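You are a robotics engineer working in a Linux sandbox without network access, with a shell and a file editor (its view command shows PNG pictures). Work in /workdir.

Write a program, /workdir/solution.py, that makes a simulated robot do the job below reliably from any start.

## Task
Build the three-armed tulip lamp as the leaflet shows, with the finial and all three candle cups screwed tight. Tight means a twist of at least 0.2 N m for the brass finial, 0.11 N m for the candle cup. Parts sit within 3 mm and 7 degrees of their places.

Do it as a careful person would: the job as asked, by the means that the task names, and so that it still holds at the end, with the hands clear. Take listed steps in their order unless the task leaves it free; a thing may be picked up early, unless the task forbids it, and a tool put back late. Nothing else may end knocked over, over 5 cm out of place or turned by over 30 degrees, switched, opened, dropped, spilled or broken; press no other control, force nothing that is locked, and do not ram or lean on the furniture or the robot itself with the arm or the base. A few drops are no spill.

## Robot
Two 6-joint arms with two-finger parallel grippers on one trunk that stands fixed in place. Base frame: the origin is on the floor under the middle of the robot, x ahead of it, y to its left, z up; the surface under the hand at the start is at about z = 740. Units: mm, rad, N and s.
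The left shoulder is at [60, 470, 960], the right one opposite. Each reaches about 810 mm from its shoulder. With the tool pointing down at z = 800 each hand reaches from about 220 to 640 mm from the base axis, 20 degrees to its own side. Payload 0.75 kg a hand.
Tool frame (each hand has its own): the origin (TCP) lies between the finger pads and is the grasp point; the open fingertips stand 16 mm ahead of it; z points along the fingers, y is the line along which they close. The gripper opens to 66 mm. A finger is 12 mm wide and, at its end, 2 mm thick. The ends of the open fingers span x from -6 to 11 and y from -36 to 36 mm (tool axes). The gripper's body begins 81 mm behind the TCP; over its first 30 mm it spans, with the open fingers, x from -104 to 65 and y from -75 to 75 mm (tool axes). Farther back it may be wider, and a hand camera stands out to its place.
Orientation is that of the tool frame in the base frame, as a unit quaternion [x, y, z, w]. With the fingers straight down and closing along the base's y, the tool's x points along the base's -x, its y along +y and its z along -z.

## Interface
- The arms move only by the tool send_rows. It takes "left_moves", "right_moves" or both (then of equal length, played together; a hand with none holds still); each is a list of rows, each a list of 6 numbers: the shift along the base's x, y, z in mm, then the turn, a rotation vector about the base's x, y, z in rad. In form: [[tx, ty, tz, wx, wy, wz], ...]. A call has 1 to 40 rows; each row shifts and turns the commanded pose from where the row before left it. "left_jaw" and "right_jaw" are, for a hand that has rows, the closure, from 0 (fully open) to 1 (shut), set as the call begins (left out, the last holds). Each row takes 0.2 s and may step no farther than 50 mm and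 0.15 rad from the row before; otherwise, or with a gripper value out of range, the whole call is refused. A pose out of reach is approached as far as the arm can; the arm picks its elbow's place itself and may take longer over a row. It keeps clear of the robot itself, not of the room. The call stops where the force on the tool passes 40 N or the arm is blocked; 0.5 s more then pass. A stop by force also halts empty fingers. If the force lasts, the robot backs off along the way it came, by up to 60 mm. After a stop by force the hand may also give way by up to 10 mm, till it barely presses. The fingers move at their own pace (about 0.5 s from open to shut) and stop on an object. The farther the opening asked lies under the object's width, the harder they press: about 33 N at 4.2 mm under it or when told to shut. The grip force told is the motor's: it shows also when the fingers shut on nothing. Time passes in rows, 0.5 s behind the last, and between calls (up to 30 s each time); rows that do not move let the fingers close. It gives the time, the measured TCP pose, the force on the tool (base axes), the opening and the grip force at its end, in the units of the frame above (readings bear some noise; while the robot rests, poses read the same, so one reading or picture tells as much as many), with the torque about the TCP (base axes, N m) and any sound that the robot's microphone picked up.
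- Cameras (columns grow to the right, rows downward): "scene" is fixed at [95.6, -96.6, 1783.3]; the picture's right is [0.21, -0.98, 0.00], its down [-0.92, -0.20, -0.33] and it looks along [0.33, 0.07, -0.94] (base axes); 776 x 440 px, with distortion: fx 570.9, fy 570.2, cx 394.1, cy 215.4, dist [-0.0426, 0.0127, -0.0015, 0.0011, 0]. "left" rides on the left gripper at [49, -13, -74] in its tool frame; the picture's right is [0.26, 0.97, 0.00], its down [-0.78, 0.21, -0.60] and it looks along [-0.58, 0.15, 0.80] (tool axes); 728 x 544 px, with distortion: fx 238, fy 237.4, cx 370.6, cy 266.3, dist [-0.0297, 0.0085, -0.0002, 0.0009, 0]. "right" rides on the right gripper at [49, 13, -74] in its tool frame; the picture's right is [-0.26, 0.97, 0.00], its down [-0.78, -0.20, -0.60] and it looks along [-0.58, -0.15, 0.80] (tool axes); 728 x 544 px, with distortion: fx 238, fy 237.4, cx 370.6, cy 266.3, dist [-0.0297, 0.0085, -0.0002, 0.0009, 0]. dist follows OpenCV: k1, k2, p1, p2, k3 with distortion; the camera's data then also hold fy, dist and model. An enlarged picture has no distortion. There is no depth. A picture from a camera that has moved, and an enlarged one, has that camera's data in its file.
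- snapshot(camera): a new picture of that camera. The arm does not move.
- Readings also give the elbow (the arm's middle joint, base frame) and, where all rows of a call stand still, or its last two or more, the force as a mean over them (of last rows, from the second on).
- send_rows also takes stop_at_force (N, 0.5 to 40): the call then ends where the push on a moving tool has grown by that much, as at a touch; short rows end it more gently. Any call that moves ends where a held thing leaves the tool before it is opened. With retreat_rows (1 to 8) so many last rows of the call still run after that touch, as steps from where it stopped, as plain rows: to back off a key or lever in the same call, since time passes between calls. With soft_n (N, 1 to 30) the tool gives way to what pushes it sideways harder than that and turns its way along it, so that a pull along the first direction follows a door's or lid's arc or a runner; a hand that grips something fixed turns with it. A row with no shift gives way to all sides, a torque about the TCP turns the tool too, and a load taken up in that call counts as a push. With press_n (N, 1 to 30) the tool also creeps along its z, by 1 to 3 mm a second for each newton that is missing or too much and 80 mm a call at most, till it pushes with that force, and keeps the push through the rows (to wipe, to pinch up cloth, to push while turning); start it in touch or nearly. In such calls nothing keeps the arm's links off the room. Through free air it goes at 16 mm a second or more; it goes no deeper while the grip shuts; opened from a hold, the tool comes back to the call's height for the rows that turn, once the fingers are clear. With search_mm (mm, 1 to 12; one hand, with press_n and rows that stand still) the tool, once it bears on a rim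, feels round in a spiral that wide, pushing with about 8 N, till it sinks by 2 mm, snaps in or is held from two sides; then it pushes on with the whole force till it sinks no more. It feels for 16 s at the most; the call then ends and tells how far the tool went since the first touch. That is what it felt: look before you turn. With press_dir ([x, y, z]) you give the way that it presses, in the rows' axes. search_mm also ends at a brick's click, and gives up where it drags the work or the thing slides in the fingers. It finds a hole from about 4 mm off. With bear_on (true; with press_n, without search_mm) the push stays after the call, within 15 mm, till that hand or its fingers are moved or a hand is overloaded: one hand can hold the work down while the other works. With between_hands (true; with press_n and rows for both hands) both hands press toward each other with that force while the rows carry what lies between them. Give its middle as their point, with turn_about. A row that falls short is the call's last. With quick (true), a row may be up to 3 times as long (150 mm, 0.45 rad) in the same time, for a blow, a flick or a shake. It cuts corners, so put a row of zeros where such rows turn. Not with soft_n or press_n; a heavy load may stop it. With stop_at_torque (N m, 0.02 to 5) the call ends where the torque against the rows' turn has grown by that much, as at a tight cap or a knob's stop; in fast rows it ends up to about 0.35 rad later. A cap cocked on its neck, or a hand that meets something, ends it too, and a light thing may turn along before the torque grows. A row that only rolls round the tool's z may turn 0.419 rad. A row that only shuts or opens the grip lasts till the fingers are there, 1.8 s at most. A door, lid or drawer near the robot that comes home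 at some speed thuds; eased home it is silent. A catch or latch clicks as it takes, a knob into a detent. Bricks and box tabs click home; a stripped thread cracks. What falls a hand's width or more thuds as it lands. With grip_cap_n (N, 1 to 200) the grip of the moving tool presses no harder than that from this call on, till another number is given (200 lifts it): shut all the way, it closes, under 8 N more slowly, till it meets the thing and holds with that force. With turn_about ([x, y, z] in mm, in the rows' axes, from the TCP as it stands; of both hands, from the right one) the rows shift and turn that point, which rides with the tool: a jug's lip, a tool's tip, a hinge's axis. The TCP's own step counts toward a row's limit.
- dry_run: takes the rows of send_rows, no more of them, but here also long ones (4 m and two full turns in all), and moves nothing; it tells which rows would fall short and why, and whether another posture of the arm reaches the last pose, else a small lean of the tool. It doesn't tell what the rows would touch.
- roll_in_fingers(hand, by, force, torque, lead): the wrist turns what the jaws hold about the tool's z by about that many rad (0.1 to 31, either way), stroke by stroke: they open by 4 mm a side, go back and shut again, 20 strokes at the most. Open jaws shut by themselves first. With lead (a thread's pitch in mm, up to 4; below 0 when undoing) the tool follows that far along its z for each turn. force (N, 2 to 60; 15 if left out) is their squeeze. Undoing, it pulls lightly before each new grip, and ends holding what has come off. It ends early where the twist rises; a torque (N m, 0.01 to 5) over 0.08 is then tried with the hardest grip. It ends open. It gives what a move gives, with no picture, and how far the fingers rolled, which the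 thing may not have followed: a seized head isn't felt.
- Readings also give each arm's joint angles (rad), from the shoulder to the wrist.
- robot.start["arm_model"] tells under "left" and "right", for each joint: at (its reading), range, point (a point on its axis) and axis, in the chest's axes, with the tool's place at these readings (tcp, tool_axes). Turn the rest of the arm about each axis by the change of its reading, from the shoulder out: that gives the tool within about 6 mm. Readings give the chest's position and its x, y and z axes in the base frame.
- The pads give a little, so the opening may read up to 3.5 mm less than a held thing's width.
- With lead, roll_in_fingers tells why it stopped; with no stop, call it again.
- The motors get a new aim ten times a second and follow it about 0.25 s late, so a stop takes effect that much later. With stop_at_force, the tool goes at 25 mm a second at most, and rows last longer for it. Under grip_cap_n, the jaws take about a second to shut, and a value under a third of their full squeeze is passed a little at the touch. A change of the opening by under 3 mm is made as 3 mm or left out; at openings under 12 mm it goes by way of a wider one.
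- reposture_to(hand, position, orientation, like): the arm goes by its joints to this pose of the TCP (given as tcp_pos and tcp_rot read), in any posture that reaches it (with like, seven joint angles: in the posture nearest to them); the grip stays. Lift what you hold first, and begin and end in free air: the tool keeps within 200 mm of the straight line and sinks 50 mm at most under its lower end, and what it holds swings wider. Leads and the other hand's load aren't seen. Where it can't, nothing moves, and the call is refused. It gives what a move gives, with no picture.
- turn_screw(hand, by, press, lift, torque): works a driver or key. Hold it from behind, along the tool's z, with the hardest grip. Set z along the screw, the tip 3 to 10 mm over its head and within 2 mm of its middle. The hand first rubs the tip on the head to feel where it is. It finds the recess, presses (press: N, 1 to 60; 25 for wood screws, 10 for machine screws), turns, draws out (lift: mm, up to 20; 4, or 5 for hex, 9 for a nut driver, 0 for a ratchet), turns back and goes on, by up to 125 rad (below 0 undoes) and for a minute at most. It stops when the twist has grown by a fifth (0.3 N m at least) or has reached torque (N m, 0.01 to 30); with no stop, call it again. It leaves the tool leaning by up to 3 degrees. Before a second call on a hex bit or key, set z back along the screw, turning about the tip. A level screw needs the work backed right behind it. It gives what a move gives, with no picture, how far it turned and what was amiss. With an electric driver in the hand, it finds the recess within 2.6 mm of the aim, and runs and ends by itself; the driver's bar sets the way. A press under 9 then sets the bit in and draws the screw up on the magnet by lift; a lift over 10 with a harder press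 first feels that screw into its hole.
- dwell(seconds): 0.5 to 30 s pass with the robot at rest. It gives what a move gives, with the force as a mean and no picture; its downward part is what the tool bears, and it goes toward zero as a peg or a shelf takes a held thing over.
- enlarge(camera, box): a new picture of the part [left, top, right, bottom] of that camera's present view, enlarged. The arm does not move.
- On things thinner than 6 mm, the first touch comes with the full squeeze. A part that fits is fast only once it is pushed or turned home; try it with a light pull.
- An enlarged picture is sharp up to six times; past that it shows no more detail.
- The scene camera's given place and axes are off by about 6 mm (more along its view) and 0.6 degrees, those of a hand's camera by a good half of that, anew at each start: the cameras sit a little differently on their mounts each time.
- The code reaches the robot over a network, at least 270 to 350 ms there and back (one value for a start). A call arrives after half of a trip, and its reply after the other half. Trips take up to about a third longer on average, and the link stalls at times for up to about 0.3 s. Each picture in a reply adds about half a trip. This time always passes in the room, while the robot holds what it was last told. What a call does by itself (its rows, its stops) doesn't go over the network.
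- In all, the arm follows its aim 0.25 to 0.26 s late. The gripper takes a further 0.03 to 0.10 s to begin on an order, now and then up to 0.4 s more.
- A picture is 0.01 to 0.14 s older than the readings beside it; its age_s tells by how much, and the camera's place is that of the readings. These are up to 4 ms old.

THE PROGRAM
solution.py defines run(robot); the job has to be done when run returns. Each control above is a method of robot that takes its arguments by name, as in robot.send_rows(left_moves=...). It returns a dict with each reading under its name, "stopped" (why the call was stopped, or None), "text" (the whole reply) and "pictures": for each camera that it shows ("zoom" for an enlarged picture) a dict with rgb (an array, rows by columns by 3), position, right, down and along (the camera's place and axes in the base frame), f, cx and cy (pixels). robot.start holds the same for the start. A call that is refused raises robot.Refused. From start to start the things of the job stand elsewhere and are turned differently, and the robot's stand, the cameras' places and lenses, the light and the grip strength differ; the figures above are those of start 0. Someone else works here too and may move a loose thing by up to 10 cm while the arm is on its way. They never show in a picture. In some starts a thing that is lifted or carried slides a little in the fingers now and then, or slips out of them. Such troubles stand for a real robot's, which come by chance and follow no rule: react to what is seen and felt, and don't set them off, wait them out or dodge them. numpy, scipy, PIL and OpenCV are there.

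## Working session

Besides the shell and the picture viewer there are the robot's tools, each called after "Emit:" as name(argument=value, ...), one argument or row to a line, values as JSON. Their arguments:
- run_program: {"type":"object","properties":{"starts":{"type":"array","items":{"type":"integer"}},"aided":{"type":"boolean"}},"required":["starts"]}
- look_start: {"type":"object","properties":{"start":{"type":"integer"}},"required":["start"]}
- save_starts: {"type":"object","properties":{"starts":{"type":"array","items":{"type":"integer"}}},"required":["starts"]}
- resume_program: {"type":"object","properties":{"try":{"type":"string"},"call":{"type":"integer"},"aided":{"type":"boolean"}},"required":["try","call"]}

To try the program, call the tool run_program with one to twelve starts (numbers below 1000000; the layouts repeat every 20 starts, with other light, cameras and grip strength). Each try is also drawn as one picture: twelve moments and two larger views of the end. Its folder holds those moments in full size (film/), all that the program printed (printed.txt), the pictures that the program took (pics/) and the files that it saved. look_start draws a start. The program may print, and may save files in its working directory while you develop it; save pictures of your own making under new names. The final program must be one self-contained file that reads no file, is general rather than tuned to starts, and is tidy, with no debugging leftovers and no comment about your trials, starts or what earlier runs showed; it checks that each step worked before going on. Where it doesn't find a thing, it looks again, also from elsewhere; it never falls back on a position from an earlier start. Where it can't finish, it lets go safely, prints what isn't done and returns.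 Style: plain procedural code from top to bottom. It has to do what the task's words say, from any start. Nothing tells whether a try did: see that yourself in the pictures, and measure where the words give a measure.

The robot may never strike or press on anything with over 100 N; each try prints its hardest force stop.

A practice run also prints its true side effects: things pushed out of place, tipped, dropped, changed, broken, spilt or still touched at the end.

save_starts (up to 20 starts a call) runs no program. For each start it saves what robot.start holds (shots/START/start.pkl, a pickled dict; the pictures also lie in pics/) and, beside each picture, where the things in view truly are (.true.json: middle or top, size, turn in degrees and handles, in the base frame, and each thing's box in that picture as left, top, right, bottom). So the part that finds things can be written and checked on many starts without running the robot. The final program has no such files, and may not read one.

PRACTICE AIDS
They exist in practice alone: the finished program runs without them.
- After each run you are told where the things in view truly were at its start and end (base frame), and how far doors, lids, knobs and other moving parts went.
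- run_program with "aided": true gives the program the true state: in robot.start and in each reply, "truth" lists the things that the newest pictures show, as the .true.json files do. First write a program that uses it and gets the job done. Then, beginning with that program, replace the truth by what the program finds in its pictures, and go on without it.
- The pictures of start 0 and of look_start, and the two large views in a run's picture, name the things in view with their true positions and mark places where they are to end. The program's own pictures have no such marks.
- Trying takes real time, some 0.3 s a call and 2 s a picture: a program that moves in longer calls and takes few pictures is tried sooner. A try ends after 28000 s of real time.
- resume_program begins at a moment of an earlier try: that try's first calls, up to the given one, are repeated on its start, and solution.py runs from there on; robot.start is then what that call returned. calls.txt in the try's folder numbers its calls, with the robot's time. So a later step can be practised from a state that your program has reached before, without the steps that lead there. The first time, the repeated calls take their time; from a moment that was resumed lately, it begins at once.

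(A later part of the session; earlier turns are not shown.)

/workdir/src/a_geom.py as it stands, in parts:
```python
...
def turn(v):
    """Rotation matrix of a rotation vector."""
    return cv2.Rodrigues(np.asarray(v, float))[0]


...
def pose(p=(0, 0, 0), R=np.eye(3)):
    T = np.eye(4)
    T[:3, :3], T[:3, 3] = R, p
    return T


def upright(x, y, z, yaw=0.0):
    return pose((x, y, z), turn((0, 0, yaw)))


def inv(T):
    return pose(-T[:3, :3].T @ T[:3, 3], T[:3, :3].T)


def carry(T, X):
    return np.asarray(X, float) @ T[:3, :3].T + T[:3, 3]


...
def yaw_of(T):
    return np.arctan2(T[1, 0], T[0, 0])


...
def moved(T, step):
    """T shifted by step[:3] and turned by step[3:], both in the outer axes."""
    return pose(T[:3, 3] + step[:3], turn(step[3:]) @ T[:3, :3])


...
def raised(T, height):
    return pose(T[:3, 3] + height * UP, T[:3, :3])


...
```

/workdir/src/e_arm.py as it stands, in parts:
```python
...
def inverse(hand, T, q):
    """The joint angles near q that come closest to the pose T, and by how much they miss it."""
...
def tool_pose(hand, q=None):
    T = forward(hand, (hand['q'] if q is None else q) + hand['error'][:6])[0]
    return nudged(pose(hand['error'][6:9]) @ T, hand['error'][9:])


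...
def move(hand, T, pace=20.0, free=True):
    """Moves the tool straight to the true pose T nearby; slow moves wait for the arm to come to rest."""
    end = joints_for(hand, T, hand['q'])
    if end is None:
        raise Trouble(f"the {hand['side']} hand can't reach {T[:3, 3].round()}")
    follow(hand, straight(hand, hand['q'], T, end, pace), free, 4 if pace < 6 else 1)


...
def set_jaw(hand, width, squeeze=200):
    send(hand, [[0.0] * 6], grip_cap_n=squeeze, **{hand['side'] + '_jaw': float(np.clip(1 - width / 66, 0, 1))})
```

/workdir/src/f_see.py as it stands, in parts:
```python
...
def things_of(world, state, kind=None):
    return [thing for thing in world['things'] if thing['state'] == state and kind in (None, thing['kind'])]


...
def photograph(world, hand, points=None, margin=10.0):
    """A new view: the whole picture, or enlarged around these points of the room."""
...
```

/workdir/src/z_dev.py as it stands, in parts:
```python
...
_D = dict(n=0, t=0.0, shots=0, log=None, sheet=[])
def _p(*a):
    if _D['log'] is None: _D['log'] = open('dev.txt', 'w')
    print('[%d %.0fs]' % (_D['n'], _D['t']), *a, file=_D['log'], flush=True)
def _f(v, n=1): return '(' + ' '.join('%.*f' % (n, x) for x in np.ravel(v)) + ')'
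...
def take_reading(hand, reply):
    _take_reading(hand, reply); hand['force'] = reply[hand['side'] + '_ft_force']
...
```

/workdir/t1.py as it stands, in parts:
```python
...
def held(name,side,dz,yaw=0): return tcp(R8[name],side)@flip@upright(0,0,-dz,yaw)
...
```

```bash
cd /workdir && cat src/h_job.py; cat build.sh mkres.py ed.py tools.py sf.py
```

```text
# ---------------------------------------------------------------- looking round

# Where the hands look from: x, y (mirrored for the left hand), z, azimuth and tilt in degrees.
LOOKOUTS = [(360, -200, 960, 50, 0), (300, -330, 960, 0, 0), (480, -260, 990, 0, -10), (480, -460, 990, -20, -10),
            (300, -400, 960, 110, -10), (330, -480, 960, -40, 0), (330, -100, 960, 60, -10), (470, -150, 990, 20, -10),
            (280, -230, 960, -60, 0), (560, -350, 990, 20, 0)]


def lookout(world, hand, k):
    x, y, z, yaw, tilt = LOOKOUTS[k]
    mirror = -np.sign(hand['points'][1, 1])
    T = pose((x, mirror * y, z), pointing_down(deg(mirror * yaw), deg(tilt)))
    if np.linalg.norm(miss_of(hand, T)) > 15:
        travel(world, hand, within_reach(hand, T, None)[0])
    return photograph(world, hand)


def survey(world, side, kinds, least=0):
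    """Looks round until no part of these kinds is missing."""
    hand = take_turn(world, side)
    for k in range(len(LOOKOUTS)):
        if k >= least and not any(missing(world, kind) for kind in kinds):
            break
        view = lookout(world, hand, k)
        review(world, hand, view)
        search(world, hand, view, kinds)


# ---------------------------------------------------------------- picking up and putting down

def held_cloud(hand):
    return carry(tool_pose(hand), cloud_of(hand['held']))


def check_grip(world, hand, view):
    """Finds how the held part lies in the fingers now."""
    held = hand['held']
    part = PARTS[held['kind']]
    loosen(world, [held], (0.1, 0.05, 0.2, 0.001, 0.003, 0.001), part['pad'])
    if hand['width'] < part['width'] - 6 or not observe_moved(world, hand, view, held, [held], (2, 0.3, 4, 0.02, 0.1, 0.02), part['pad'], 0.3):
        raise Trouble(f"the {held['kind']} is not where it should be in the fingers")


def pick_up(world, hand, thing, goal=None, rise=0.0):
    """Grips a loose thing in a way that suits its goal."""
    kind, part = thing['kind'], PARTS[thing['kind']]
    grips = grips_for(world, hand, thing, goal, rise)
    if not grips:
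        raise Trouble(f'there is no way to take the {kind}')
    grip = grips[0]
    over = max(part['cloud'][:, 2].max() - lowest(gripper_hulls(66), grip), 0)
    set_jaw(hand, opening_for(kind))
    travel(world, hand, vantage(world, hand, raised(thing['pose'] @ grip, over + 20), [thing]))
    review(world, hand, photograph(world, hand))
    if not any(thing is other for other in world['things']) or not observe(world, hand, photograph(world, hand, cloud_of(thing)), thing, 0.3):
        raise Trouble(f'the {kind} is no longer where it was')
    T = thing['pose'] @ grip
    travel(world, hand, raised(T, over + 6))
    if over > 14:
        move(hand, raised(T, 14), 10)
    close_in(hand, T, 0.7, part['pad'])
    move(hand, T, 5)
    set_jaw(hand, 0, part['squeeze'])
    if kind in RACKS:
        world['emptied'].append(dict(thing))
    in_hand = inv(tool_pose(hand)) @ thing['pose']
    in_hand[1, 3] -= carry(in_hand, part['grip'])[1]
    forget(world, thing)
    hand['held'] = enter(world, kind, 'held', in_hand, np.zeros(6))
    loosen(world, [hand['held']], (0.5, 0.25, 0.6, 0.006, 0.008, 0.015), part['pad'])
    check_grip(world, hand, photograph(world, hand, held_cloud(hand)))


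def lift(hand, height):
    move(hand, raised(tool_pose(hand), height), 8, free=False)


def let_go(world, hand, state, T, spread, base=None):
    """Opens the fingers and draws them off the part, which is expected to stay at the pose T."""
    held = hand['held']
    set_jaw(hand, release_for(held['kind']))
    forget(world, held)
    hand['held'] = None
    thing = enter(world, held['kind'], state, T, spread, base)
    rise = max(cloud_of(thing)[:, 2].max() - lowest(gripper_hulls(66), tool_pose(hand)), 0) + 14
    move(hand, raised(tool_pose(hand), rise), 10)
    return thing


def leave_standing(world, hand, T):
    """Lets go of a part on the table at about the pose T, and looks where it stands."""
    kind = hand['held']['kind']
    thing = let_go(world, hand, 'loose', T, (2.5, 2.5, *standing_spread(kind)[2:]))
    set_jaw(hand, 66)
    travel(world, hand, vantage(world, hand, raised(tool_pose(hand), 15), [thing]))
    if not observe(world, hand, photograph(world, hand, cloud_of(thing)), thing):
        forget(world, thing)
        raise Trouble(f'the {kind} does not stand where it was put')
    return thing


# ---------------------------------------------------------------- building

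def lamp_axis(world):
    return things_of(world, 'built', 'foot')[0]['pose'][:3, 3]


def look_at_lamp(world, hand, targets):
    """Takes a close look at these parts of the lamp, which may have been nudged; tells whether the first is seen."""
    lamp = things_of(world, 'built')
    points = np.vstack([cloud_of(thing) for thing in targets])
    points = points[points[:, 2] > points[:, 2].max() - 75]
    view = photograph(world, hand, points)
    seen = observe_moved(world, hand, view, targets[0], lamp, (2.5, 2.5, 0, 0, 0, 0.04), lamp_axis(world))
    for thing in targets[1:]:
        observe(world, hand, view, thing)
    return seen


def lower(hand, T, start, end):
    """Lowers the tool in short steps from start to end over the pose T; gives the height that it gets to.
    The soft arm presses with some newtons at the most before it counts as held up."""
    for height in np.linspace(start, end, int((start - end) / 6.5) + 2)[1:]:
        move(hand, raised(T, height), 4, free=False)
        reached = -miss_of(hand, T)[2]
        if reached > height + 5:
            break
    return reached


def insert(world, hand, base, seat, targets):
    """Brings the held part into its seat on the base (a screw: onto the start of its thread)."""
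    held = hand['held']
    kind, entry = held['kind'], PARTS[held['kind']]['entry']
    seat = seat @ best_spin(world, hand, base['pose'] @ seat, entry + 12)
    depth = entry - 4 if kind in TIGHT else -2.5
    for attempt in range(5):
        travel(world, hand, vantage(world, hand, raised(base['pose'] @ seat @ inv(held['pose']), entry + 15), targets))
        check_grip(world, hand, photograph(world, hand, held_cloud(hand)))
        if not look_at_lamp(world, hand, targets):
            continue
        T = base['pose'] @ seat @ inv(held['pose'])
        tip = carry(held['pose'], (0, 0, PARTS[kind]['cloud'][:, 2].min()))
        travel(world, hand, raised(T, entry + 15))
        close_in(hand, raised(T, entry + 2), 0.35, tip)
        reached = lower(hand, T, -miss_of(hand, T)[2], depth)
        _p('REACHED', kind, reached)
        if kind in TIGHT or reached < 1.8:
            return seat
        move(hand, raised(T, entry + 12), 8, free=False)
    raise Trouble(f'the {kind} does not go into its place')


TIGHT = {'finial': 0.2, 'cup': 0.11}


def screw(world, hand):
    kind = hand['held']['kind']
    for _ in range(6):
        reply = hand['robot'].roll_in_fingers(hand=hand['side'], by=31, force=15, torque=1.4 * TIGHT[kind], lead=1.25)
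        take_reading(hand, reply)
        forget_command(hand)
        _p(reply['text'][-1500:], _f(tool_pose(hand)[:3, 3]))
        photograph(world, hand)
        if 'twist' in reply['text']:
            break


def mount(world, kind, base, seat, targets):
    """Takes a loose part of this kind and fits it to the lamp."""
    hand = take_turn(world, PARTS[kind]['side'])
    thing = min(things_of(world, 'loose', kind), key=lambda thing: np.linalg.norm(middle_of(thing) - lamp_axis(world)))
    pick_up(world, hand, thing, base['pose'] @ seat, PARTS[kind]['entry'] + 12)
    lift(hand, 30)
    seat = insert(world, hand, base, seat, targets)
    _save(world, 'in_' + kind)
    if kind in TIGHT:
        screw(world, hand)
    else:
        check_grip(world, hand, photograph(world, hand, held_cloud(hand)))
        _p('SEATED', kind, _s(difference(base['pose'] @ seat, tool_pose(hand) @ hand['held']['pose'])))
    thing = let_go(world, hand, 'built', base['pose'] @ seat, PLAY[kind], base)
    loosen(world, things_of(world, 'built'), (0.5, 0.5, 0, 0, 0, 0.008), lamp_axis(world))
    set_jaw(hand, 66)
    travel(world, hand, vantage(world, hand, raised(tool_pose(hand), 5), [thing]))
    review(world, hand, photograph(world, hand))
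    seen = look_at_lamp(world, hand, [thing, base])
    _p('BUILT', kind, seen, _s(difference(base['pose'] @ seat, thing['pose'])))
    _save(world, 'done_' + kind)
    return thing


PLAY = {'bead': (0.4, 0.4, 0.2, 0.002, 0.002, 0.001), 'hub': (0.4, 0.4, 0.2, 0.003, 0.003, 0.04), 'finial': (0.2, 0.2, 0.4, 0.002, 0.002, 0.001),
        'arm': (0.7, 0.7, 0.3, 0.02, 0.02, 0.03), 'pan': (0.4, 0.4, 0.3, 0.004, 0.004, 0.001), 'cup': (0.2, 0.2, 0.4, 0.003, 0.003, 0.001),
        'candle': (0.5, 0.5, 1.0, 0.02, 0.02, 0.001), 'shade': (0.8, 0.8, 0.5, 0.01, 0.01, 0.001)}


def choose_site(world):
    """Where the lamp is to stand, and the direction of its first arm, so that both hands reach all its studs."""
    fixed = np.vstack([cloud_of(thing) for thing in things_of(world, 'loose', 'arm')] + [carry(T, P) for P, T in racks(world)])
    left, right = (world['hands'][side]['points'][1, :2] for side in ('left', 'right'))
    options = []
    for x in (275, 290, 305):
        for y in np.arange(-140, 20, 5):
            if np.linalg.norm(fixed[:, :2] - (x, y), axis=1).min() < 68 + 16:
                continue
            for yaw in deg(np.arange(15, 100, 5)):
                around = yaw + deg([0, 120, 240])
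                studs = (x, y) + 95 * np.c_[np.cos(around), np.sin(around)]
                far_left, far_right = (np.linalg.norm(studs - shoulder, axis=1).max() for shoulder in (left, right))
                options.append((far_left + 5 * max(far_right - 560, 0), (x, y, yaw)))
    return min(options)[1]


def move_foot(world, site):
    """Slides the heavy foot over the table, taking some of its weight."""
    hand, foot = take_turn(world, 'right'), things_of(world, 'loose', 'foot')[0]
    goal = upright(site[0], site[1], TABLE)
    pick_up(world, hand, foot, goal, 80)
    T = goal @ best_spin(world, hand, goal, 80) @ inv(hand['held']['pose'])
    move(hand, raised(tool_pose(hand), 7), 4, free=False)
    move(hand, raised(T, 7), 8, free=False)
    move(hand, T, 4, free=False)
    check_grip(world, hand, photograph(world, hand, held_cloud(hand)))
    x, y, _ = carry(tool_pose(hand) @ hand['held']['pose'], (0, 0, 0))
    foot = leave_standing(world, hand, upright(x, y, TABLE))
    foot['state'] = 'built'
    _save(world, 'done_foot')
    return foot


def build(world):
    site = world.setdefault('site', choose_site(world))
    _p('site', _f(site, 2))
    built = lambda kind: things_of(world, 'built', kind)
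    if not built('foot'):
        move_foot(world, site)
    foot = built('foot')[0]
    if not built('bead'):
        mount(world, 'bead', foot, pose((0, 0, 60)), [foot])
    if not built('hub'):
        mount(world, 'hub', foot, upright(0, 0, 88, site[2] - yaw_of(foot['pose'])), [foot] + built('bead'))
    hub = built('hub')[0]
    if not built('finial'):
        mount(world, 'finial', foot, pose((0, 0, 120)), [hub, foot])
    for k in range(len(built('arm')), 3):
        mount(world, 'arm', hub, upright(0, 0, 0, k * deg(120)) @ pose((24, 0, 20)), [hub])
    for arm in built('arm')[len(built('pan')):]:
        mount(world, 'pan', arm, pose((71, 0, 21)), [arm])
    for arm, pan in list(zip(built('arm'), built('pan')))[len(built('cup')):]:
        mount(world, 'cup', arm, pose((71, 0, 24)), [pan, arm])
    for cup in built('cup')[len(built('candle')):]:
        mount(world, 'candle', cup, pose((0, 0, 16)), [cup])
    for cup, candle in list(zip(built('cup'), built('candle')))[len(built('shade')):]:
        mount(world, 'shade', cup, pose((0, 0, 16)), [cup, candle])


def run(robot):
    world = new_world(robot)
    for side in ('left', 'right'):
        hand = take_turn(world, side)
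        find_mount(hand, [lookout(world, hand, k) for k in (1, 0)])
        survey(world, side, [kind for kind in PARTS if PARTS[kind]['side'] == side], 5)
    _save(world, 'survey')
    report(world)
    try:
        build(world)
    finally:
        report(world)
#!/bin/bash
# usage: build.sh [final]
cd /workdir/src
cat a_geom.py b_shapes.py c_fit.py d_parts.py e_arm.py f_see.py g_plan.py h_job.py > ../solution.py
if [ "$1" != final ]; then cat z_dev.py $1 >> ../solution.py; fi
cd .. && python3 -c "import solution" && rm -rf __pycache__ && wc -l solution.py
# usage: mkres.py RUN START TAG [extra.py]  -> builds solution.py with the state embedded; prints the call number
import sys,glob,pickle,base64,os
from tools import rundir
d=rundir((int(sys.argv[1]),int(sys.argv[2])))
f=sorted(glob.glob(d+'/state_*%s*.pkl'%sys.argv[3]))[-1]
n=int(os.path.basename(f).split('_')[1])
open('src/resume_state.py','w').write('\n_RESUME = %r\n'%base64.b64encode(pickle.dumps((n,pickle.load(open(f,'rb'))))).decode()+(open('src/'+sys.argv[4]).read() if len(sys.argv)>4 else ''))
os.system('./build.sh resume_state.py')
print(f,n); os.system('grep -n "" %s/calls.txt | sed -n "%d,%dp" | cut -c1-120'%(d,n-1,n+2))
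import re
def sub(fn,a,b):
    s=open('/workdir/src/'+fn).read(); assert s.count(a)==1,(fn,a,s.count(a)); open('/workdir/src/'+fn,'w').write(s.replace(a,b))
def func(fn,name,text):
    """replace top-level function `name` by text"""
    s=open('/workdir/src/'+fn).read()
    m=re.search(r'^def '+name+r'\(.*?(?=\n\n\n|\n*\Z)',s,re.S|re.M); assert m,(fn,name)
    new=s[:m.start()]+text.strip('\n')+s[m.end():]
    open('/workdir/src/'+fn,'w').write(new.replace('\n\n\n\n\n\n','\n\n\n'))
import pickle,glob,numpy as np,cv2,json,os
from scipy.spatial.transform import Rotation as Rot
np.set_printoptions(suppress=True,linewidth=220,precision=3)
def rundir(n):
    return glob.glob('/workdir/runs/%03d_*'%n)[0]
def load(n):
    L=[]
    with open(rundir(n)+'/log.pkl','rb') as f:
        while True:
            try: L.append(pickle.load(f))
            except EOFError: break
    return L
def fk(m,q):
    R=np.eye(3);p=np.zeros(3)
    for i in range(7):
        a=np.array(m['axis'][i]);
        if not a.any(): continue
        a=a/np.linalg.norm(a)
        Ri=Rot.from_rotvec(a*(q[i]-m['at'][i])).as_matrix(); c=np.array(m['point'][i])
        p=p+R@(c-Ri@c); R=R@Ri
    return R@np.array(m['tcp'])+p+[0,0,960], R@np.array(m['tool_axes']).T
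J6=[0,1,3,4,5,6]
class Kin:
    def __init__(s,m):
        s.at=np.array(m['at'])[J6]; s.pt=np.array(m['point'])[J6]+[0,0,960]; a=np.array(m['axis'])[J6]; s.ax=a/np.linalg.norm(a,axis=1)[:,None]
        s.tcp=np.array(m['tcp'])+[0,0,960]; s.R0=Rot.from_matrix(np.array(m['tool_axes']).T).as_matrix()
    def fk(s,q):
        R=np.eye(3);p=np.zeros(3);A=[];C=[]
        for i in range(6):
            A.append(R@s.ax[i]);C.append(R@s.pt[i]+p)
            Ri=cv2.Rodrigues(s.ax[i]*(q[i]-s.at[i]))[0]
            p=p+R@(s.pt[i]-Ri@s.pt[i]);R=R@Ri
        P=R@s.tcp+p;A=np.array(A);C=np.array(C)
        return P,R@s.R0,np.vstack([np.cross(A,P-C).T,A.T])
    def ik(s,P,R,q):
        q=np.array(q,float)
        for it in range(30):
            p,r,J=s.fk(q)
            e=np.r_[P-p,Rot.from_matrix(R@r.T).as_rotvec()]
            dq=np.linalg.solve(J,e); q+=dq*min(1,0.3/max(1e-9,abs(dq).max()))
            if abs(dq).max()<1e-7: break
        return q
def plot(series,fn,w=1300,h=150):
    """series: list of panels; each panel a list of (x,y) or y arrays"""
    cols=[(200,0,0),(0,0,220),(0,150,0),(0,140,200),(160,0,160),(90,90,90)]
    out=[]
    for pn in series:
        im=np.full((h,w,3),255,np.uint8)
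        pn=[(np.arange(len(s)),np.asarray(s,float)) if not isinstance(s,tuple) else (np.asarray(s[0],float),np.asarray(s[1],float)) for s in pn]
        xs=np.concatenate([s[0] for s in pn]);ys=np.concatenate([s[1] for s in pn])
        x0,x1,y0,y1=np.nanmin(xs),np.nanmax(xs),np.nanmin(ys),np.nanmax(ys)+1e-9
        X=lambda x:(60+(x-x0)/(x1-x0+1e-9)*(w-70)).astype(int);Y=lambda y:(h-12-(y-y0)/(y1-y0)*(h-24)).astype(int)
        for v in np.linspace(y0,y1,5):
            yy=int(Y(np.array(v)));cv2.line(im,(60,yy),(w,yy),(220,220,220));cv2.putText(im,'%.3g'%v,(0,yy+4),0,0.4,(0,0,0))
        for v in np.linspace(x0,x1,11):
            xx=int(X(np.array(v)));cv2.line(im,(xx,0),(xx,h),(220,220,220));cv2.putText(im,'%.4g'%v,(xx-10,h-1),0,0.35,(0,0,0))
        for s,c in zip(pn,cols):
            ok=np.isfinite(s[1]);pts=np.c_[X(s[0][ok]),Y(s[1][ok])].astype(np.int32)
            cv2.polylines(im,[pts],False,c,1)
            for p in pts: cv2.circle(im,tuple(map(int,p)),1,c,-1)
        out.append(im)
    cv2.imwrite(fn,np.vstack(out))
def sheet(files,out,cols=2,scale=1.0,rot=False):
    ims=[cv2.imread(f) if isinstance(f,str) else f for f in files]
    if rot: ims=[np.ascontiguousarray(i[::-1,::-1]) for i in ims]
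    if scale!=1: ims=[cv2.resize(i,None,fx=scale,fy=scale,interpolation=cv2.INTER_AREA if scale<1 else cv2.INTER_CUBIC) for i in ims]
    h=max(i.shape[0] for i in ims);w=max(i.shape[1] for i in ims)
    rows=(len(ims)+cols-1)//cols
    S=np.zeros((rows*h,cols*w,3),np.uint8)
    for k,(i,f) in enumerate(zip(ims,files)):
        i=i.copy()
        if isinstance(f,str): cv2.putText(i,os.path.basename(f)[:-4],(3,14),0,0.5,(0,255,255),1)
        S[k//cols*h:k//cols*h+i.shape[0],k%cols*w:k%cols*w+i.shape[1]]=i
    cv2.imwrite(out,S)
def pics(n,pat='*'): return sorted(glob.glob(rundir(n)+'/pics/'+pat+'.png'))
def rundir(n):
    if isinstance(n,str): return '/workdir/runs/'+n
    if isinstance(n,tuple): return glob.glob('/workdir/runs/%03d_*start%d'%n)[0]
    return sorted(glob.glob('/workdir/runs/%03d_*'%n))[0]
# usage: sf.py RUN START no no ...   -> v/a.png
import sys,glob,cv2
from tools import sheet,rundir
d=rundir((int(sys.argv[1]),int(sys.argv[2]))) if sys.argv[2]!='-' else rundir(int(sys.argv[1]))
nos=[]
for a in sys.argv[3:]:
    if '-' in a: x,y=a.split('-');nos+=list(range(int(x),int(y)+1))
    else: nos.append(int(a))
fs=[glob.glob(d+'/fits/%04d_*'%n) for n in nos]
sheet([cv2.imread(f[0]) for f in fs if f],'v/a.png',4 if len(nos)<=8 else 5,1 if len(nos)<=8 else 0.85)
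```

View /workdir/start0/pics/000_scene.png

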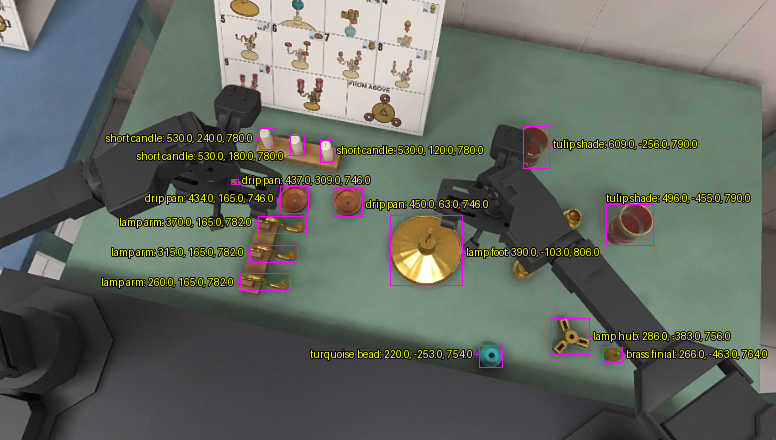

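```bash
cd /workdir && ls; ls v | head -50; ls runs; ls runs/016*; cat runs/016*/dev.txt | cut -c1-170 | head -120
```

```text
build.sh
dev.py
ed.py
mkres.py
models.py
pics
rp.py
runs
s2.py
sf.py
shots
show_layouts.py
solution.py
src
start0
t1.py
t10.py
t11.py
t12.py
t2.py
t3.py
t4.py
t5.py
t6.py
t7.py
t8.py
t9.py
tools.py
v
a.png
a0.png
a20.png
armposes.pkl
b.png
c.png
cal0.pkl
cal20.pkl
lay0.png
lay12.png
lay18.png
lay6.png
layrest.png
leaf.png
o20.txt
p.png
reg0.pkl
reg20.pkl
002_start1
003_start5
004_start0
005_start0
006_start1
006_start22
007_start17
008_start17
009_start0
009_start20
010_start0
011_start0
011_start3
012_start0
013_start0
013_start3
014_start0
014_start3
015_start0
016_start0
calls.txt
dev.txt
film
film.png
log.pkl
pics
printed.txt
solution.py
[195 422s]   move r 1 touch (280.7 -29.0 904.8) miss (0.05 -0.42 -0.55)(-1 -0 -0) F (2 -0 4)
[196 423s]   move r 1 touch (280.7 -29.0 902.8) miss (-0.37 -1.18 -0.49)(-2 1 -0) F (-0 2 3)
[197 425s]   move r 1 touch (280.7 -29.0 900.8) miss (-0.26 0.26 -0.83)(-3 1 -0) F (8 16 -0)
[199 429s] roll 1.65 q6 1.101 lag 0.0003 tq -0.038 (281.7 -29.6 901.6) lean 19 w 24.1 10.6 [2.4, 4.6, -7.6] []
[200 431s] roll 1.65 q6 2.752 lag 0.0012 tq -0.029 (281.2 -30.6 902.3) lean 11 w 24.2 10.9 [-4.6, -7.5, -12.7] []
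[203 437s] roll -5.45 q6 -2.697 lag -0.0014 tq 0.067 (281.1 -29.2 904.7) lean 17 w 33.1 0.1 [-2.3, -3.5, -6.0] []
[204 439s]   move r 2 free (280.8 -29.2 900.9) miss (0.64 -0.67 -1.60)(-3 -6 3) F (1 3 4)
[206 443s] roll 2.72 q6 0.019 lag 0.0078 tq -0.056 (281.9 -28.6 898.1) lean 17 w 24.3 8.2 [3.5, 5.2, 6.4] []
[207 445s] roll 2.72 q6 2.747 lag 0.0025 tq -0.048 (281.2 -30.9 897.7) lean 8 w 24.3 8.6 [1.2, 0.5, 6.0] []
[209 450s] roll -5.45 q6 -2.693 lag -0.0050 tq 0.028 (279.4 -30.4 897.0) lean 11 w 33.3 0.0 [-7.0, -12.6, -1.4] []
[210 452s]   move r 1 free (280.8 -29.2 899.8) miss (-0.25 0.37 -0.59)(4 -3 -1) F (9 17 -1)
[212 457s] roll 2.72 q6 0.026 lag 0.0048 tq -0.029 (281.1 -29.7 900.2) lean 15 w 24.2 8.1 [5.0, 7.2, -1.0] []
[213 459s] roll 2.72 q6 2.745 lag 0.0070 tq -0.041 (281.1 -30.0 900.3) lean 13 w 24.2 8.4 [2.4, 2.7, -2.2] []
[215 464s] roll -5.45 q6 -2.691 lag -0.0044 tq -0.001 (281.0 -29.1 902.5) lean 16 w 33.1 0.1 [2.9, 6.7, -2.6] []
[216 466s]   move r 2 free (280.8 -29.2 898.7) miss (-0.06 -0.82 -0.03)(-0 -1 0) F (1 3 5)
[218 470s] roll 2.72 q6 0.019 lag 0.0088 tq -0.050 (280.9 -30.1 896.1) lean 13 w 24.4 8.2 [-2.2, -4.6, 4.8] []
[219 473s] roll 2.72 q6 2.745 lag 0.0055 tq -0.037 (281.5 -29.2 895.8) lean 12 w 24.4 8.3 [0.6, 1.7, 5.0] []
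[222 478s] roll -5.45 q6 -2.696 lag -0.0042 tq 0.001 (280.9 -31.0 894.3) lean 7 w 33.4 0.1 [-4.1, -9.1, 0.6] []
[223 480s]   move r 2 free (280.8 -29.2 897.6) miss (0.07 1.42 2.93)(12 -6 0) F (2 4 -6)
[225 485s] roll 2.72 q6 0.024 lag 0.0079 tq -0.091 (281.0 -30.1 897.1) lean 8 w 24.4 8.7 [-1.8, -4.8, -3.9] []
[226 487s] roll 2.72 q6 2.738 lag 0.0164 tq -0.098 (281.3 -29.5 897.4) lean 14 w 24.2 8.7 [6.7, 13.9, 0.8] []
[228 492s] roll -5.45 q6 -2.691 lag -0.0019 tq 0.039 (280.6 -29.0 898.9) lean 14 w 33.1 0.0 [3.6, 5.6, -4.0] []
[229 494s]   move r 1 free (280.8 -29.2 896.6) miss (-0.25 -0.50 0.98)(3 -1 -2) F (-2 -3 4)
[231 498s] roll 2.72 q6 0.021 lag 0.0040 tq -0.089 (280.6 -30.6 894.1) lean 7 w 24.3 9.1 [-3.1, -7.3, 4.1] []
[232 501s] roll 2.72 q6 2.737 lag 0.0105 tq -0.068 (281.6 -28.7 893.5) lean 12 w 24.3 9.6 [3.2, 6.4, 7.3] []
[234 506s] roll -5.44 q6 -2.690 lag -0.0045 tq 0.028 (282.0 -29.6 890.2) lean 7 w 33.3 0.0 [-0.6, -2.5, 0.1] []
[235 508s]   move r 2 free (280.8 -29.2 895.5) miss (0.79 0.28 0.24)(1 -2 -1) F (5 8 -5)
[237 512s] roll 2.72 q6 0.026 lag 0.0071 tq -0.072 (280.6 -30.8 900.4) lean 10 w 24.4 8.5 [-3.4, -8.1, -9.9] []
[238 514s] roll 2.72 q6 2.740 lag 0.0119 tq -0.087 (281.4 -29.3 900.2) lean 21 w 24.1 9.9 [8.4, 13.1, -3.3] []
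[241 520s] roll -5.45 q6 -2.690 lag -0.0067 tq 0.011 (279.0 -28.6 900.1) lean 22 w 33.1 0.0 [8.7, 15.6, -0.3] []
[242 522s]   move r 2 free (280.8 -29.2 894.4) miss (-0.17 -0.00 -0.39)(1 1 -2) F (-6 -12 1)
[244 526s] roll 2.72 q6 0.021 lag 0.0063 tq -0.099 (281.4 -29.2 894.0) lean 4 w 24.3 8.4 [-4.7, -8.3, -0.1] []
[245 528s] roll 2.72 q6 2.731 lag 0.0197 tq -0.112 (273.3 -25.3 891.3) lean 23 w 24.4 9.8 [-0.6, 8.5, 7.6] []
[247 533s] roll -5.44 q6 -2.690 lag -0.0048 tq 0.033 (276.1 -22.2 893.1) lean 31 w 34.3 3.0 [1.0, 11.9, 3.7] []
[248 536s]   move r 3 free (280.8 -29.2 894.1) miss (5.72 -5.12 -1.07)(-14 -4 -10) F (2 15 -6)
[250 540s] REPLY send_rows stopped in row 7 (right hand): the held thing left the tool; the commanded pose is now the measured one {'stopped in row 7 (right hand)': 'the 
[250 540s] roll 2.72 q6 -0.148 lag 0.1711 tq -0.005 (284.9 -25.9 905.7) lean 46 w 4.9 0.1 [0.3, -0.4, -1.9] []
[251 543s] roll 2.72 q6 2.560 lag 0.1870 tq -0.064 (291.5 -27.2 908.4) lean 50 w 0.0 14.3 [5.4, 1.9, 0.8] []
[253 548s] roll -5.26 q6 -2.680 lag 0.1650 tq 0.071 (284.7 -27.4 911.2) lean 43 w 33.3 1.4 [-4.9, -10.9, 0.6] []
[254 551s]   move r 5 free (280.8 -29.2 894.1) miss (-7.26 -1.11 1.28)(1 7 -163) F (2 2 6)
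[256 555s] REPLY send_rows stopped in row 6 (right hand): the held thing left the tool; the commanded pose is now the measured one {'stopped in row 6 (right hand)': 'the 
[256 555s] roll 2.80 q6 -0.668 lag 0.6967 tq -0.077 (281.1 -19.9 892.8) lean 41 w 0.0 6.9 [-1.9, -2.5, -2.1] []
[257 558s] roll 2.80 q6 2.135 lag 0.6892 tq -0.074 (276.6 -17.1 899.0) lean 19 w 0.0 6.1 [-8.6, -12.2, -0.7] []
[260 563s] roll -4.84 q6 -2.709 lag 0.6907 tq 0.194 (283.5 -25.8 894.8) lean 38 w 33.7 2.3 [-9.9, -21.3, -2.0] []
[261 565s] REPLY send_rows None {'right hand out of reach, approached as far as the arm can': 'row 3 (row 3: joint 6 at its end (1 is at the shoulder); short by 2.0 mm an
[261 565s]   move r 5 free (280.8 -29.2 894.1) miss (-8.09 -4.36 -10.50)(31 -29 -337) F (-6 -22 -3)
[263 570s] roll 2.90 q6 -0.166 lag 0.0983 tq -0.119 (291.7 -21.3 895.5) lean 32 w 24.2 9.6 [12.5, 11.0, 0.1] []
[264 572s] roll 2.90 q6 2.738 lag 0.0952 tq -0.171 (276.2 -17.7 905.6) lean 34 w 23.8 8.1 [-10.5, -18.9, -1.2] []
[264 572s] total 58.261555988538916
[267 577s] roll -4.25 q6 -1.510 lag 0.0981 tq 0.012 (279.1 -18.7 897.6) lean 53 w 32.8 0.0 [-4.6, -7.4, -4.3] []
[269 580s] roll 0.03 q6 -1.492 lag 0.1105 tq -0.059 (277.9 -18.8 898.1) lean 53 w 23.7 32.7 [-6.1, -8.0, -0.4] []
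[270 581s] roll 0.03 q6 -1.472 lag 0.1200 tq -0.161 (277.3 -18.3 897.9) lean 57 w 23.7 32.8 [-1.1, -1.4, 0.2] []
[271 583s] roll 0.03 q6 -1.447 lag 0.1256 tq -0.270 (277.3 -18.4 897.8) lean 57 w 23.7 33.0 [-0.1, 2.9, 0.4] []
[272 584s] roll 0.03 q6 -1.415 lag 0.1236 tq -0.266 (277.2 -18.6 898.0) lean 57 w 23.7 33.4 [0.9, 4.4, -0.3] []
[273 586s] roll 0.03 q6 -1.389 lag 0.1275 tq -0.235 (277.4 -18.6 897.9) lean 54 w 23.7 33.1 [5.1, 11.7, 5.4] []
[274 587s] roll 0.03 q6 -1.358 lag 0.1267 tq -0.282 (277.3 -18.6 898.0) lean 56 w 23.7 33.0 [-5.5, -9.6, 0.7] []
[275 589s] roll 0.03 q6 -1.326 lag 0.1244 tq -0.315 (277.5 -18.8 898.0) lean 52 w 23.7 33.1 [7.6, 11.7, 5.5] []
[276 590s] roll 0.03 q6 -1.302 lag 0.1308 tq -0.340 (277.3 -18.5 898.1) lean 53 w 23.7 33.3 [4.9, 9.5, 3.9] []
[277 591s] roll 0.03 q6 -1.271 lag 0.1295 tq -0.284 (277.4 -18.7 898.0) lean 53 w 23.7 32.9 [1.2, 2.9, 0.3] []
[278 593s] roll 0.03 q6 -1.236 lag 0.1244 tq -0.321 (277.3 -18.8 897.8) lean 50 w 23.5 32.7 [3.0, 6.6, 0.5] []
[280 595s] roll 0.03 q6 -1.201 lag 0.1193 tq -0.206 (277.4 -19.0 897.8) lean 51 w 23.4 32.9 [3.5, 7.0, 1.7] []
[281 596s] roll 0.03 q6 -1.173 lag 0.1220 tq -0.185 (277.5 -19.2 897.8) lean 52 w 23.3 33.0 [5.7, 11.9, 5.2] []
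[282 598s] roll 0.03 q6 -1.142 lag 0.1204 tq -0.209 (277.2 -19.2 897.7) lean 52 w 23.1 33.1 [-0.2, 0.5, -0.8] []
[283 599s] roll 0.03 q6 -1.109 lag 0.1171 tq -0.154 (277.1 -19.1 898.0) lean 50 w 23.1 32.6 [-1.4, -1.8, -0.1] []
[284 601s] roll 0.03 q6 -1.087 lag 0.1255 tq -0.232 (277.2 -19.4 897.8) lean 50 w 23.1 32.6 [5.5, 11.0, 5.5] []
[285 602s] roll 0.03 q6 -1.051 lag 0.1194 tq -0.217 (277.2 -19.3 897.9) lean 50 w 23.1 33.6 [-9.4, -17.9, -5.1] []
[286 604s] roll 0.03 q6 -1.030 lag 0.1286 tq -0.295 (277.4 -19.3 897.9) lean 49 w 23.1 32.5 [4.0, 9.8, 5.5] []
[287 605s] roll 0.03 q6 -0.981 lag 0.1096 tq -0.080 (277.2 -19.2 898.0) lean 46 w 23.0 32.9 [1.7, 4.9, 2.4] []
[288 606s] roll 0.03 q6 -0.951 lag 0.1100 tq -0.114 (277.1 -19.5 898.0) lean 48 w 22.8 32.8 [4.7, 9.4, 5.7] []
[289 608s] roll 0.03 q6 -0.923 lag 0.1113 tq -0.169 (277.1 -19.6 898.0) lean 47 w 22.6 32.9 [1.4, 3.7, 4.4] []
[291 610s] roll 0.10 q6 -0.824 lag 0.1126 tq -0.120 (275.5 -18.1 898.2) lean 47 w 22.2 33.1 [-2.3, -0.7, 0.3] []
[292 611s] roll 0.10 q6 -0.715 lag 0.1040 tq -0.113 (275.2 -18.5 898.4) lean 44 w 21.2 33.1 [2.3, 8.7, 4.1] []
[293 613s] roll 0.10 q6 -0.611 lag 0.0996 tq -0.058 (275.1 -18.4 899.3) lean 44 w 19.6 32.4 [0.8, 6.9, 3.5] []
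[294 614s] REPLY send_rows stopped in row 3 (right hand): the held thing left the tool; the commanded pose is now the measured one {'stopped in row 3 (right hand)': 'the 
[294 614s] roll 0.10 q6 -0.510 lag 0.0982 tq -0.070 (277.8 -19.8 900.7) lean 37 w 0.0 25.8 [0.3, 0.2, 1.7] []
[295 616s] roll 0.10 q6 -0.417 lag 0.1058 tq -0.049 (277.2 -22.1 900.2) lean 30 w 0.0 25.8 [-5.3, -10.2, -3.2] []
[296 617s] roll 0.10 q6 -0.315 lag 0.1033 tq -0.154 (276.5 -22.3 900.2) lean 30 w 0.0 25.6 [4.5, 6.7, 5.6] []
[297 618s] roll 0.10 q6 -0.221 lag 0.1097 tq -0.137 (276.2 -22.2 900.4) lean 30 w 0.0 25.5 [1.6, 2.2, 4.5] []
[298 620s] roll 0.10 q6 -0.119 lag 0.1075 tq -0.154 (275.6 -22.1 900.7) lean 31 w 0.0 26.3 [1.8, 3.6, 5.2] []
[299 622s] roll 0.10 q6 -0.017 lag 0.1049 tq -0.130 (274.7 -22.0 900.9) lean 30 w 0.0 25.7 [-0.5, -0.1, 5.9] []
[300 623s] roll 0.10 q6 0.089 lag 0.0994 tq -0.067 (274.7 -21.0 901.3) lean 28 w 0.0 25.7 [0.5, 1.9, 5.6] []
[303 627s]   move r 5 free (281.2 -23.9 963.1) miss (8.55 -2.71 12.00)(-18 15 -103) F (2 0 -8)
[304 627s] left error (3 -2 7 -30 -17 -35) (-3.1 -9.0 1.1) (0.35 0.54 -0.08)(0 -1 0) friction (0.99 1.09 1.26 1.08 1.14 0.74) mount (4.70 -0.24 -2.91)(-1 3 -2)
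[304 627s] right error (11 8 -4 -12 -62 75) (-6.8 -7.8 1.3) (0.00 0.01 -0.00)(-0 -0 0) friction (1.04 1.12 1.60 1.01 1.96 2.50) mount (1.07 4.00 0.17)(-0 0 6)
[304 627s] arm loose (259.3 158.1 781.4) z 775.8 yaw -90 lean 0.6
[304 627s] arm loose (314.8 158.4 781.5) z 776.1 yaw -90 lean 0.8
[304 627s] arm loose (369.5 158.8 781.8) z 776.2 yaw -90 lean 0.5
[304 627s] pan loose (435.4 304.3 746.0) z 740.0 yaw 0 lean 0.0
[304 627s] pan loose (433.2 160.1 746.0) z 740.0 yaw -0 lean 0.0
[304 627s] pan loose (450.4 57.2 746.0) z 740.0 yaw -0 lean 0.0
[304 627s] candle loose (529.8 114.2 780.0) z 745.0 yaw 0 lean 0.1
[304 627s] candle loose (529.8 235.7 780.1) z 745.1 yaw -0 lean 0.2
[304 627s] candle loose (531.3 175.6 780.0) z 745.0 yaw -0 lean 0.1
[304 627s] cup loose (391.9 -293.1 759.0) z 740.0 yaw -0 lean 0.0
[304 627s] cup loose (508.0 -367.6 759.0) z 740.0 yaw 0 lean 0.0
[304 627s] shade loose (487.1 -266.2 789.6) z 740.0 yaw -0 lean 0.0
[304 627s] shade loose (501.8 -460.2 789.6) z 740.0 yaw -0 lean 0.0
[304 627s] cup loose (364.6 -483.1 759.0) z 740.0 yaw 0 lean 0.0
[304 627s] shade loose (611.5 -259.5 789.6) z 740.0 yaw -0 lean 0.0
[304 627s] foot built (280.8 -29.1 806.1) z 740.1 yaw 0 lean 0.1
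[304 627s] bead built (280.8 -28.6 814.1) z 800.1 yaw -105 lean 0.2
[304 627s] hub built (280.9 -28.9 844.1) z 828.1 yaw 136 lean 0.0
[304 627s] finial held (0.4 -0.0 14.0) z 37.7 yaw 180 lean 179.2
```

View /workdir/v/leaf.png

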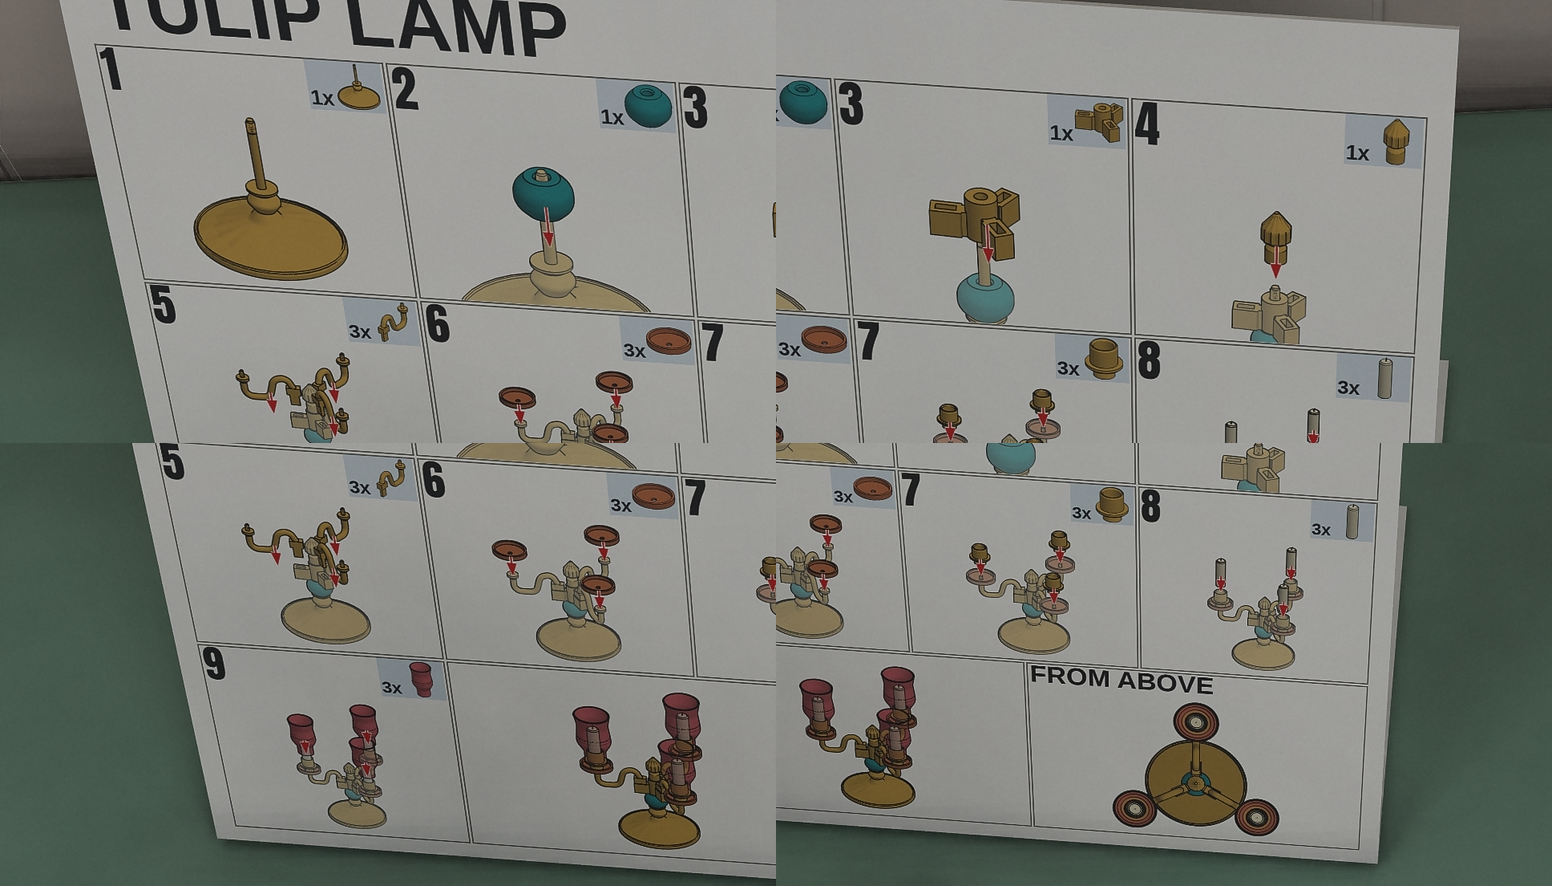

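View /workdir/runs/015_start0/film.png

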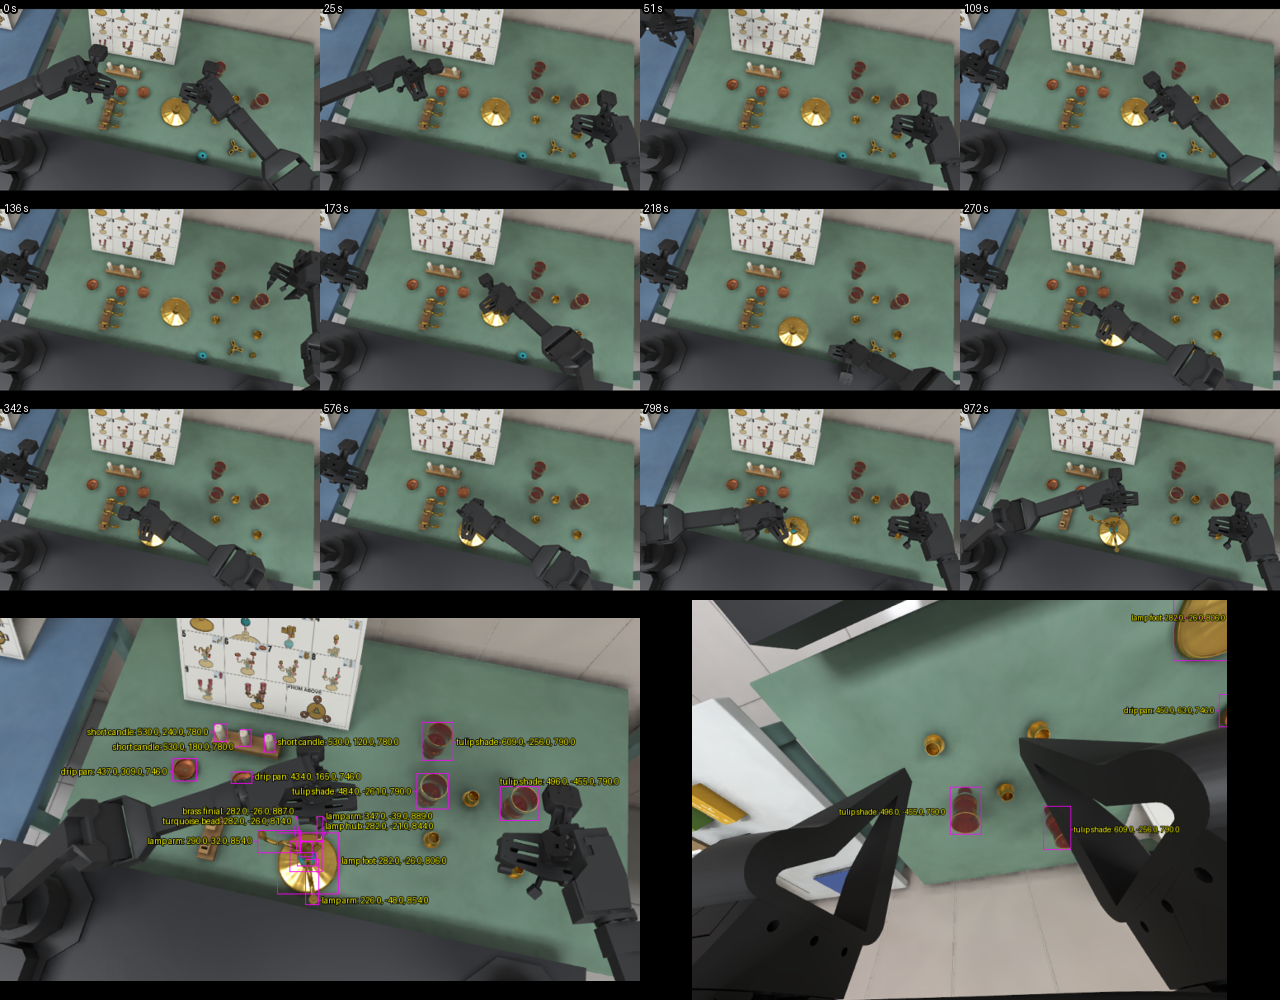

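```bash
cd /workdir && cat > src/x2.py <<'EOF'
def roll(hand, angle, step=0.4, rest=1, **kw):
    count = int(abs(angle) / step) + 1
    row = np.r_[0, 0, 0, (hand['command'][:3, 2] * angle / count).round(4)]
    for _ in range(count):
        hand['command'] = moved(hand['command'], row)
    r = hand['robot'].send_rows(**{hand['side'] + '_moves': [row.tolist()] * count + [[0.0] * 6] * rest}, **kw)
    take_reading(hand, r)
    T = tool_pose(hand)
    tq = np.array(r[hand['side'] + '_wrist_torque']) @ T[:3, 2]
    lag = (inverse(hand, hand['command'], hand['q'])[0] - hand['q'])[5]
    tr = [(t['name'].split()[-1], t.get('middle'), t.get('turn', t.get('turn_deg', t.get('yaw')))) for t in r.get('truth', []) if any(w in t['name'] for w in ('foot', 'hub', 'finial'))] if isinstance(r.get('truth'), list) else str(r.get('truth'))[:900]
    _p('roll %.2f q6 %.3f lag %.4f tq %.3f' % (angle, hand['q'][5], lag, tq), _f(T[:3, 3]), 'w', hand['width'], r[hand['side'] + '_grip_force'], tr)
    return lag
def _resumed(world):
    hand = world['hands']['right']; held = hand['held']; foot = things_of(world, 'built', 'foot')[0]
    now = tool_pose(hand) @ held['pose']
    seat = foot['pose'] @ pose((0, 0, 120)); seat = seat @ upright(0, 0, 0, yaw_of(inv(seat) @ now))
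    T = seat @ inv(held['pose'])
    for h in (7, 5, 3):
        move(hand, raised(T, h), 4, free=False)
    r = hand['robot'].snapshot(camera='right'); _p(str(r.get('truth'))[:1500])
    set_jaw(hand, 0, 10)
    total = 0
    def regrip(force, q6=-2.7):
        set_jaw(hand, 33, 10)
        roll(hand, q6 - hand['q'][5])
        P = T[:3, :3] @ turn((0, 0, yaw_of(inv(T) @ tool_pose(hand))))
        move(hand, pose(carry(seat, (0, 0, 33 + max(5 - total / 5.03, 0))), P), 5)
        set_jaw(hand, 0, force)
    for k in range(3):
        a = 2.75 - hand['q'][5]
        roll(hand, a / 2); roll(hand, a / 2); total += a
        regrip(10 if k < 2 else 200)
    done = False
    for k in range(3):
        base = roll(hand, 0.1)
        high = 0
        while hand['q'][5] < 2.5:
            hand['robot'].snapshot(camera='right') if _D['n'] % 8 == 0 else None
            lag = roll(hand, 0.08 if high else 0.2, rest=1); total += 0.08 if high else 0.2
            high = high + 1 if lag - base > 0.008 or high else 0
            if high > 9: done = True; break
        if done: break
        regrip(200)
    _p('total', total)
    hand['robot'].snapshot(camera='right')
    regrip(200, 1.0)
    for k in range(25):
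        roll(hand, -0.02 if k < 15 else -0.08, rest=1)
    set_jaw(hand, 40, 10)
    move(hand, raised(tool_pose(hand), 60))
    photograph(world, hand)
EOF
python3 mkres.py 15 0 in_finial x2.py
```

```text
1621 solution.py
193:193 417.7 s send_rows
194:194 419.8 s send_rows
195:195 505.9 s roll_in_fingers
196:196 506.2 s snapshot
/workdir/runs/015_start0/state_0194_in_finial.pkl 194
```

Emit:
resume_program(
  try="015_start0",
  call=194,
  aided=true,
)

```text
start 0: the program ran to its end; ended at 644 s after 160 calls; force stops 0; side effects: none; picture: runs/017_start0/film.png
truly, at the start (base frame, mm): lamp foot middle [390.0, -103.0, 806.0], turned -58.0 degrees; turquoise bead middle [220.0, -253.0, 754.0], turned -97.0 degrees; lamp hub middle [286.0, -383.0, 756.0], turned -64.0 degrees; lamp arm middle [260.0, 165.0, 782.0], turned -90.0 degrees; drip pan middle [450.0, 63.0, 746.0], turned -98.0 degrees; short candle middle [530.0, 240.0, 780.0], turned -90.0 degrees; tulip shade middle [609.0, -256.0, 790.0], turned -112.0 degrees; lamp arm middle [315.0, 165.0, 782.0], turned -90.0 degrees; drip pan middle [434.0, 165.0, 746.0], turned -91.0 degrees; short candle middle [530.0, 180.0, 780.0], turned -90.0 degrees; tulip shade middle [484.0, -261.0, 790.0], turned -59.0 degrees; lamp arm middle [370.0, 165.0, 782.0], turned -90.0 degrees; drip pan middle [437.0, 309.0, 746.0], turned -114.0 degrees; short candle middle [530.0, 120.0, 780.0], turned -90.0 degrees; tulip shade middle [496.0, -455.0, 790.0], turned -88.0 degrees; brass finial middle [266.0, -463.0, 764.0], turned -77.0 degrees
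truly, at the end (base frame, mm): lamp foot middle [282.0, -24.0, 806.0], turned -81.0 degrees; turquoise bead middle [282.0, -24.0, 814.0], turned 122.0 degrees; lamp hub middle [281.0, -18.0, 844.0], turned 12.0 degrees; lamp arm middle [260.0, 165.0, 782.0], turned -90.0 degrees; drip pan middle [450.0, 63.0, 746.0], turned -98.0 degrees; short candle middle [530.0, 240.0, 780.0], turned -90.0 degrees; tulip shade middle [609.0, -256.0, 790.0], turned -112.0 degrees; lamp arm middle [315.0, 165.0, 782.0], turned -90.0 degrees; drip pan middle [434.0, 165.0, 746.0], turned -91.0 degrees; short candle middle [530.0, 180.0, 780.0], turned -90.0 degrees; tulip shade middle [484.0, -261.0, 790.0], turned -59.0 degrees; lamp arm middle [370.0, 165.0, 782.0], turned -90.0 degrees; drip pan middle [437.0, 309.0, 746.0], turned -114.0 degrees; short candle middle [530.0, 120.0, 780.0], turned -90.0 degrees; tulip shade middle [496.0, -455.0, 790.0], turned -88.0 degrees; brass finial middle [282.0, -24.0, 886.0], turned -161.0 degrees
missing {} t 642.9 calls 354 cpu 1
```

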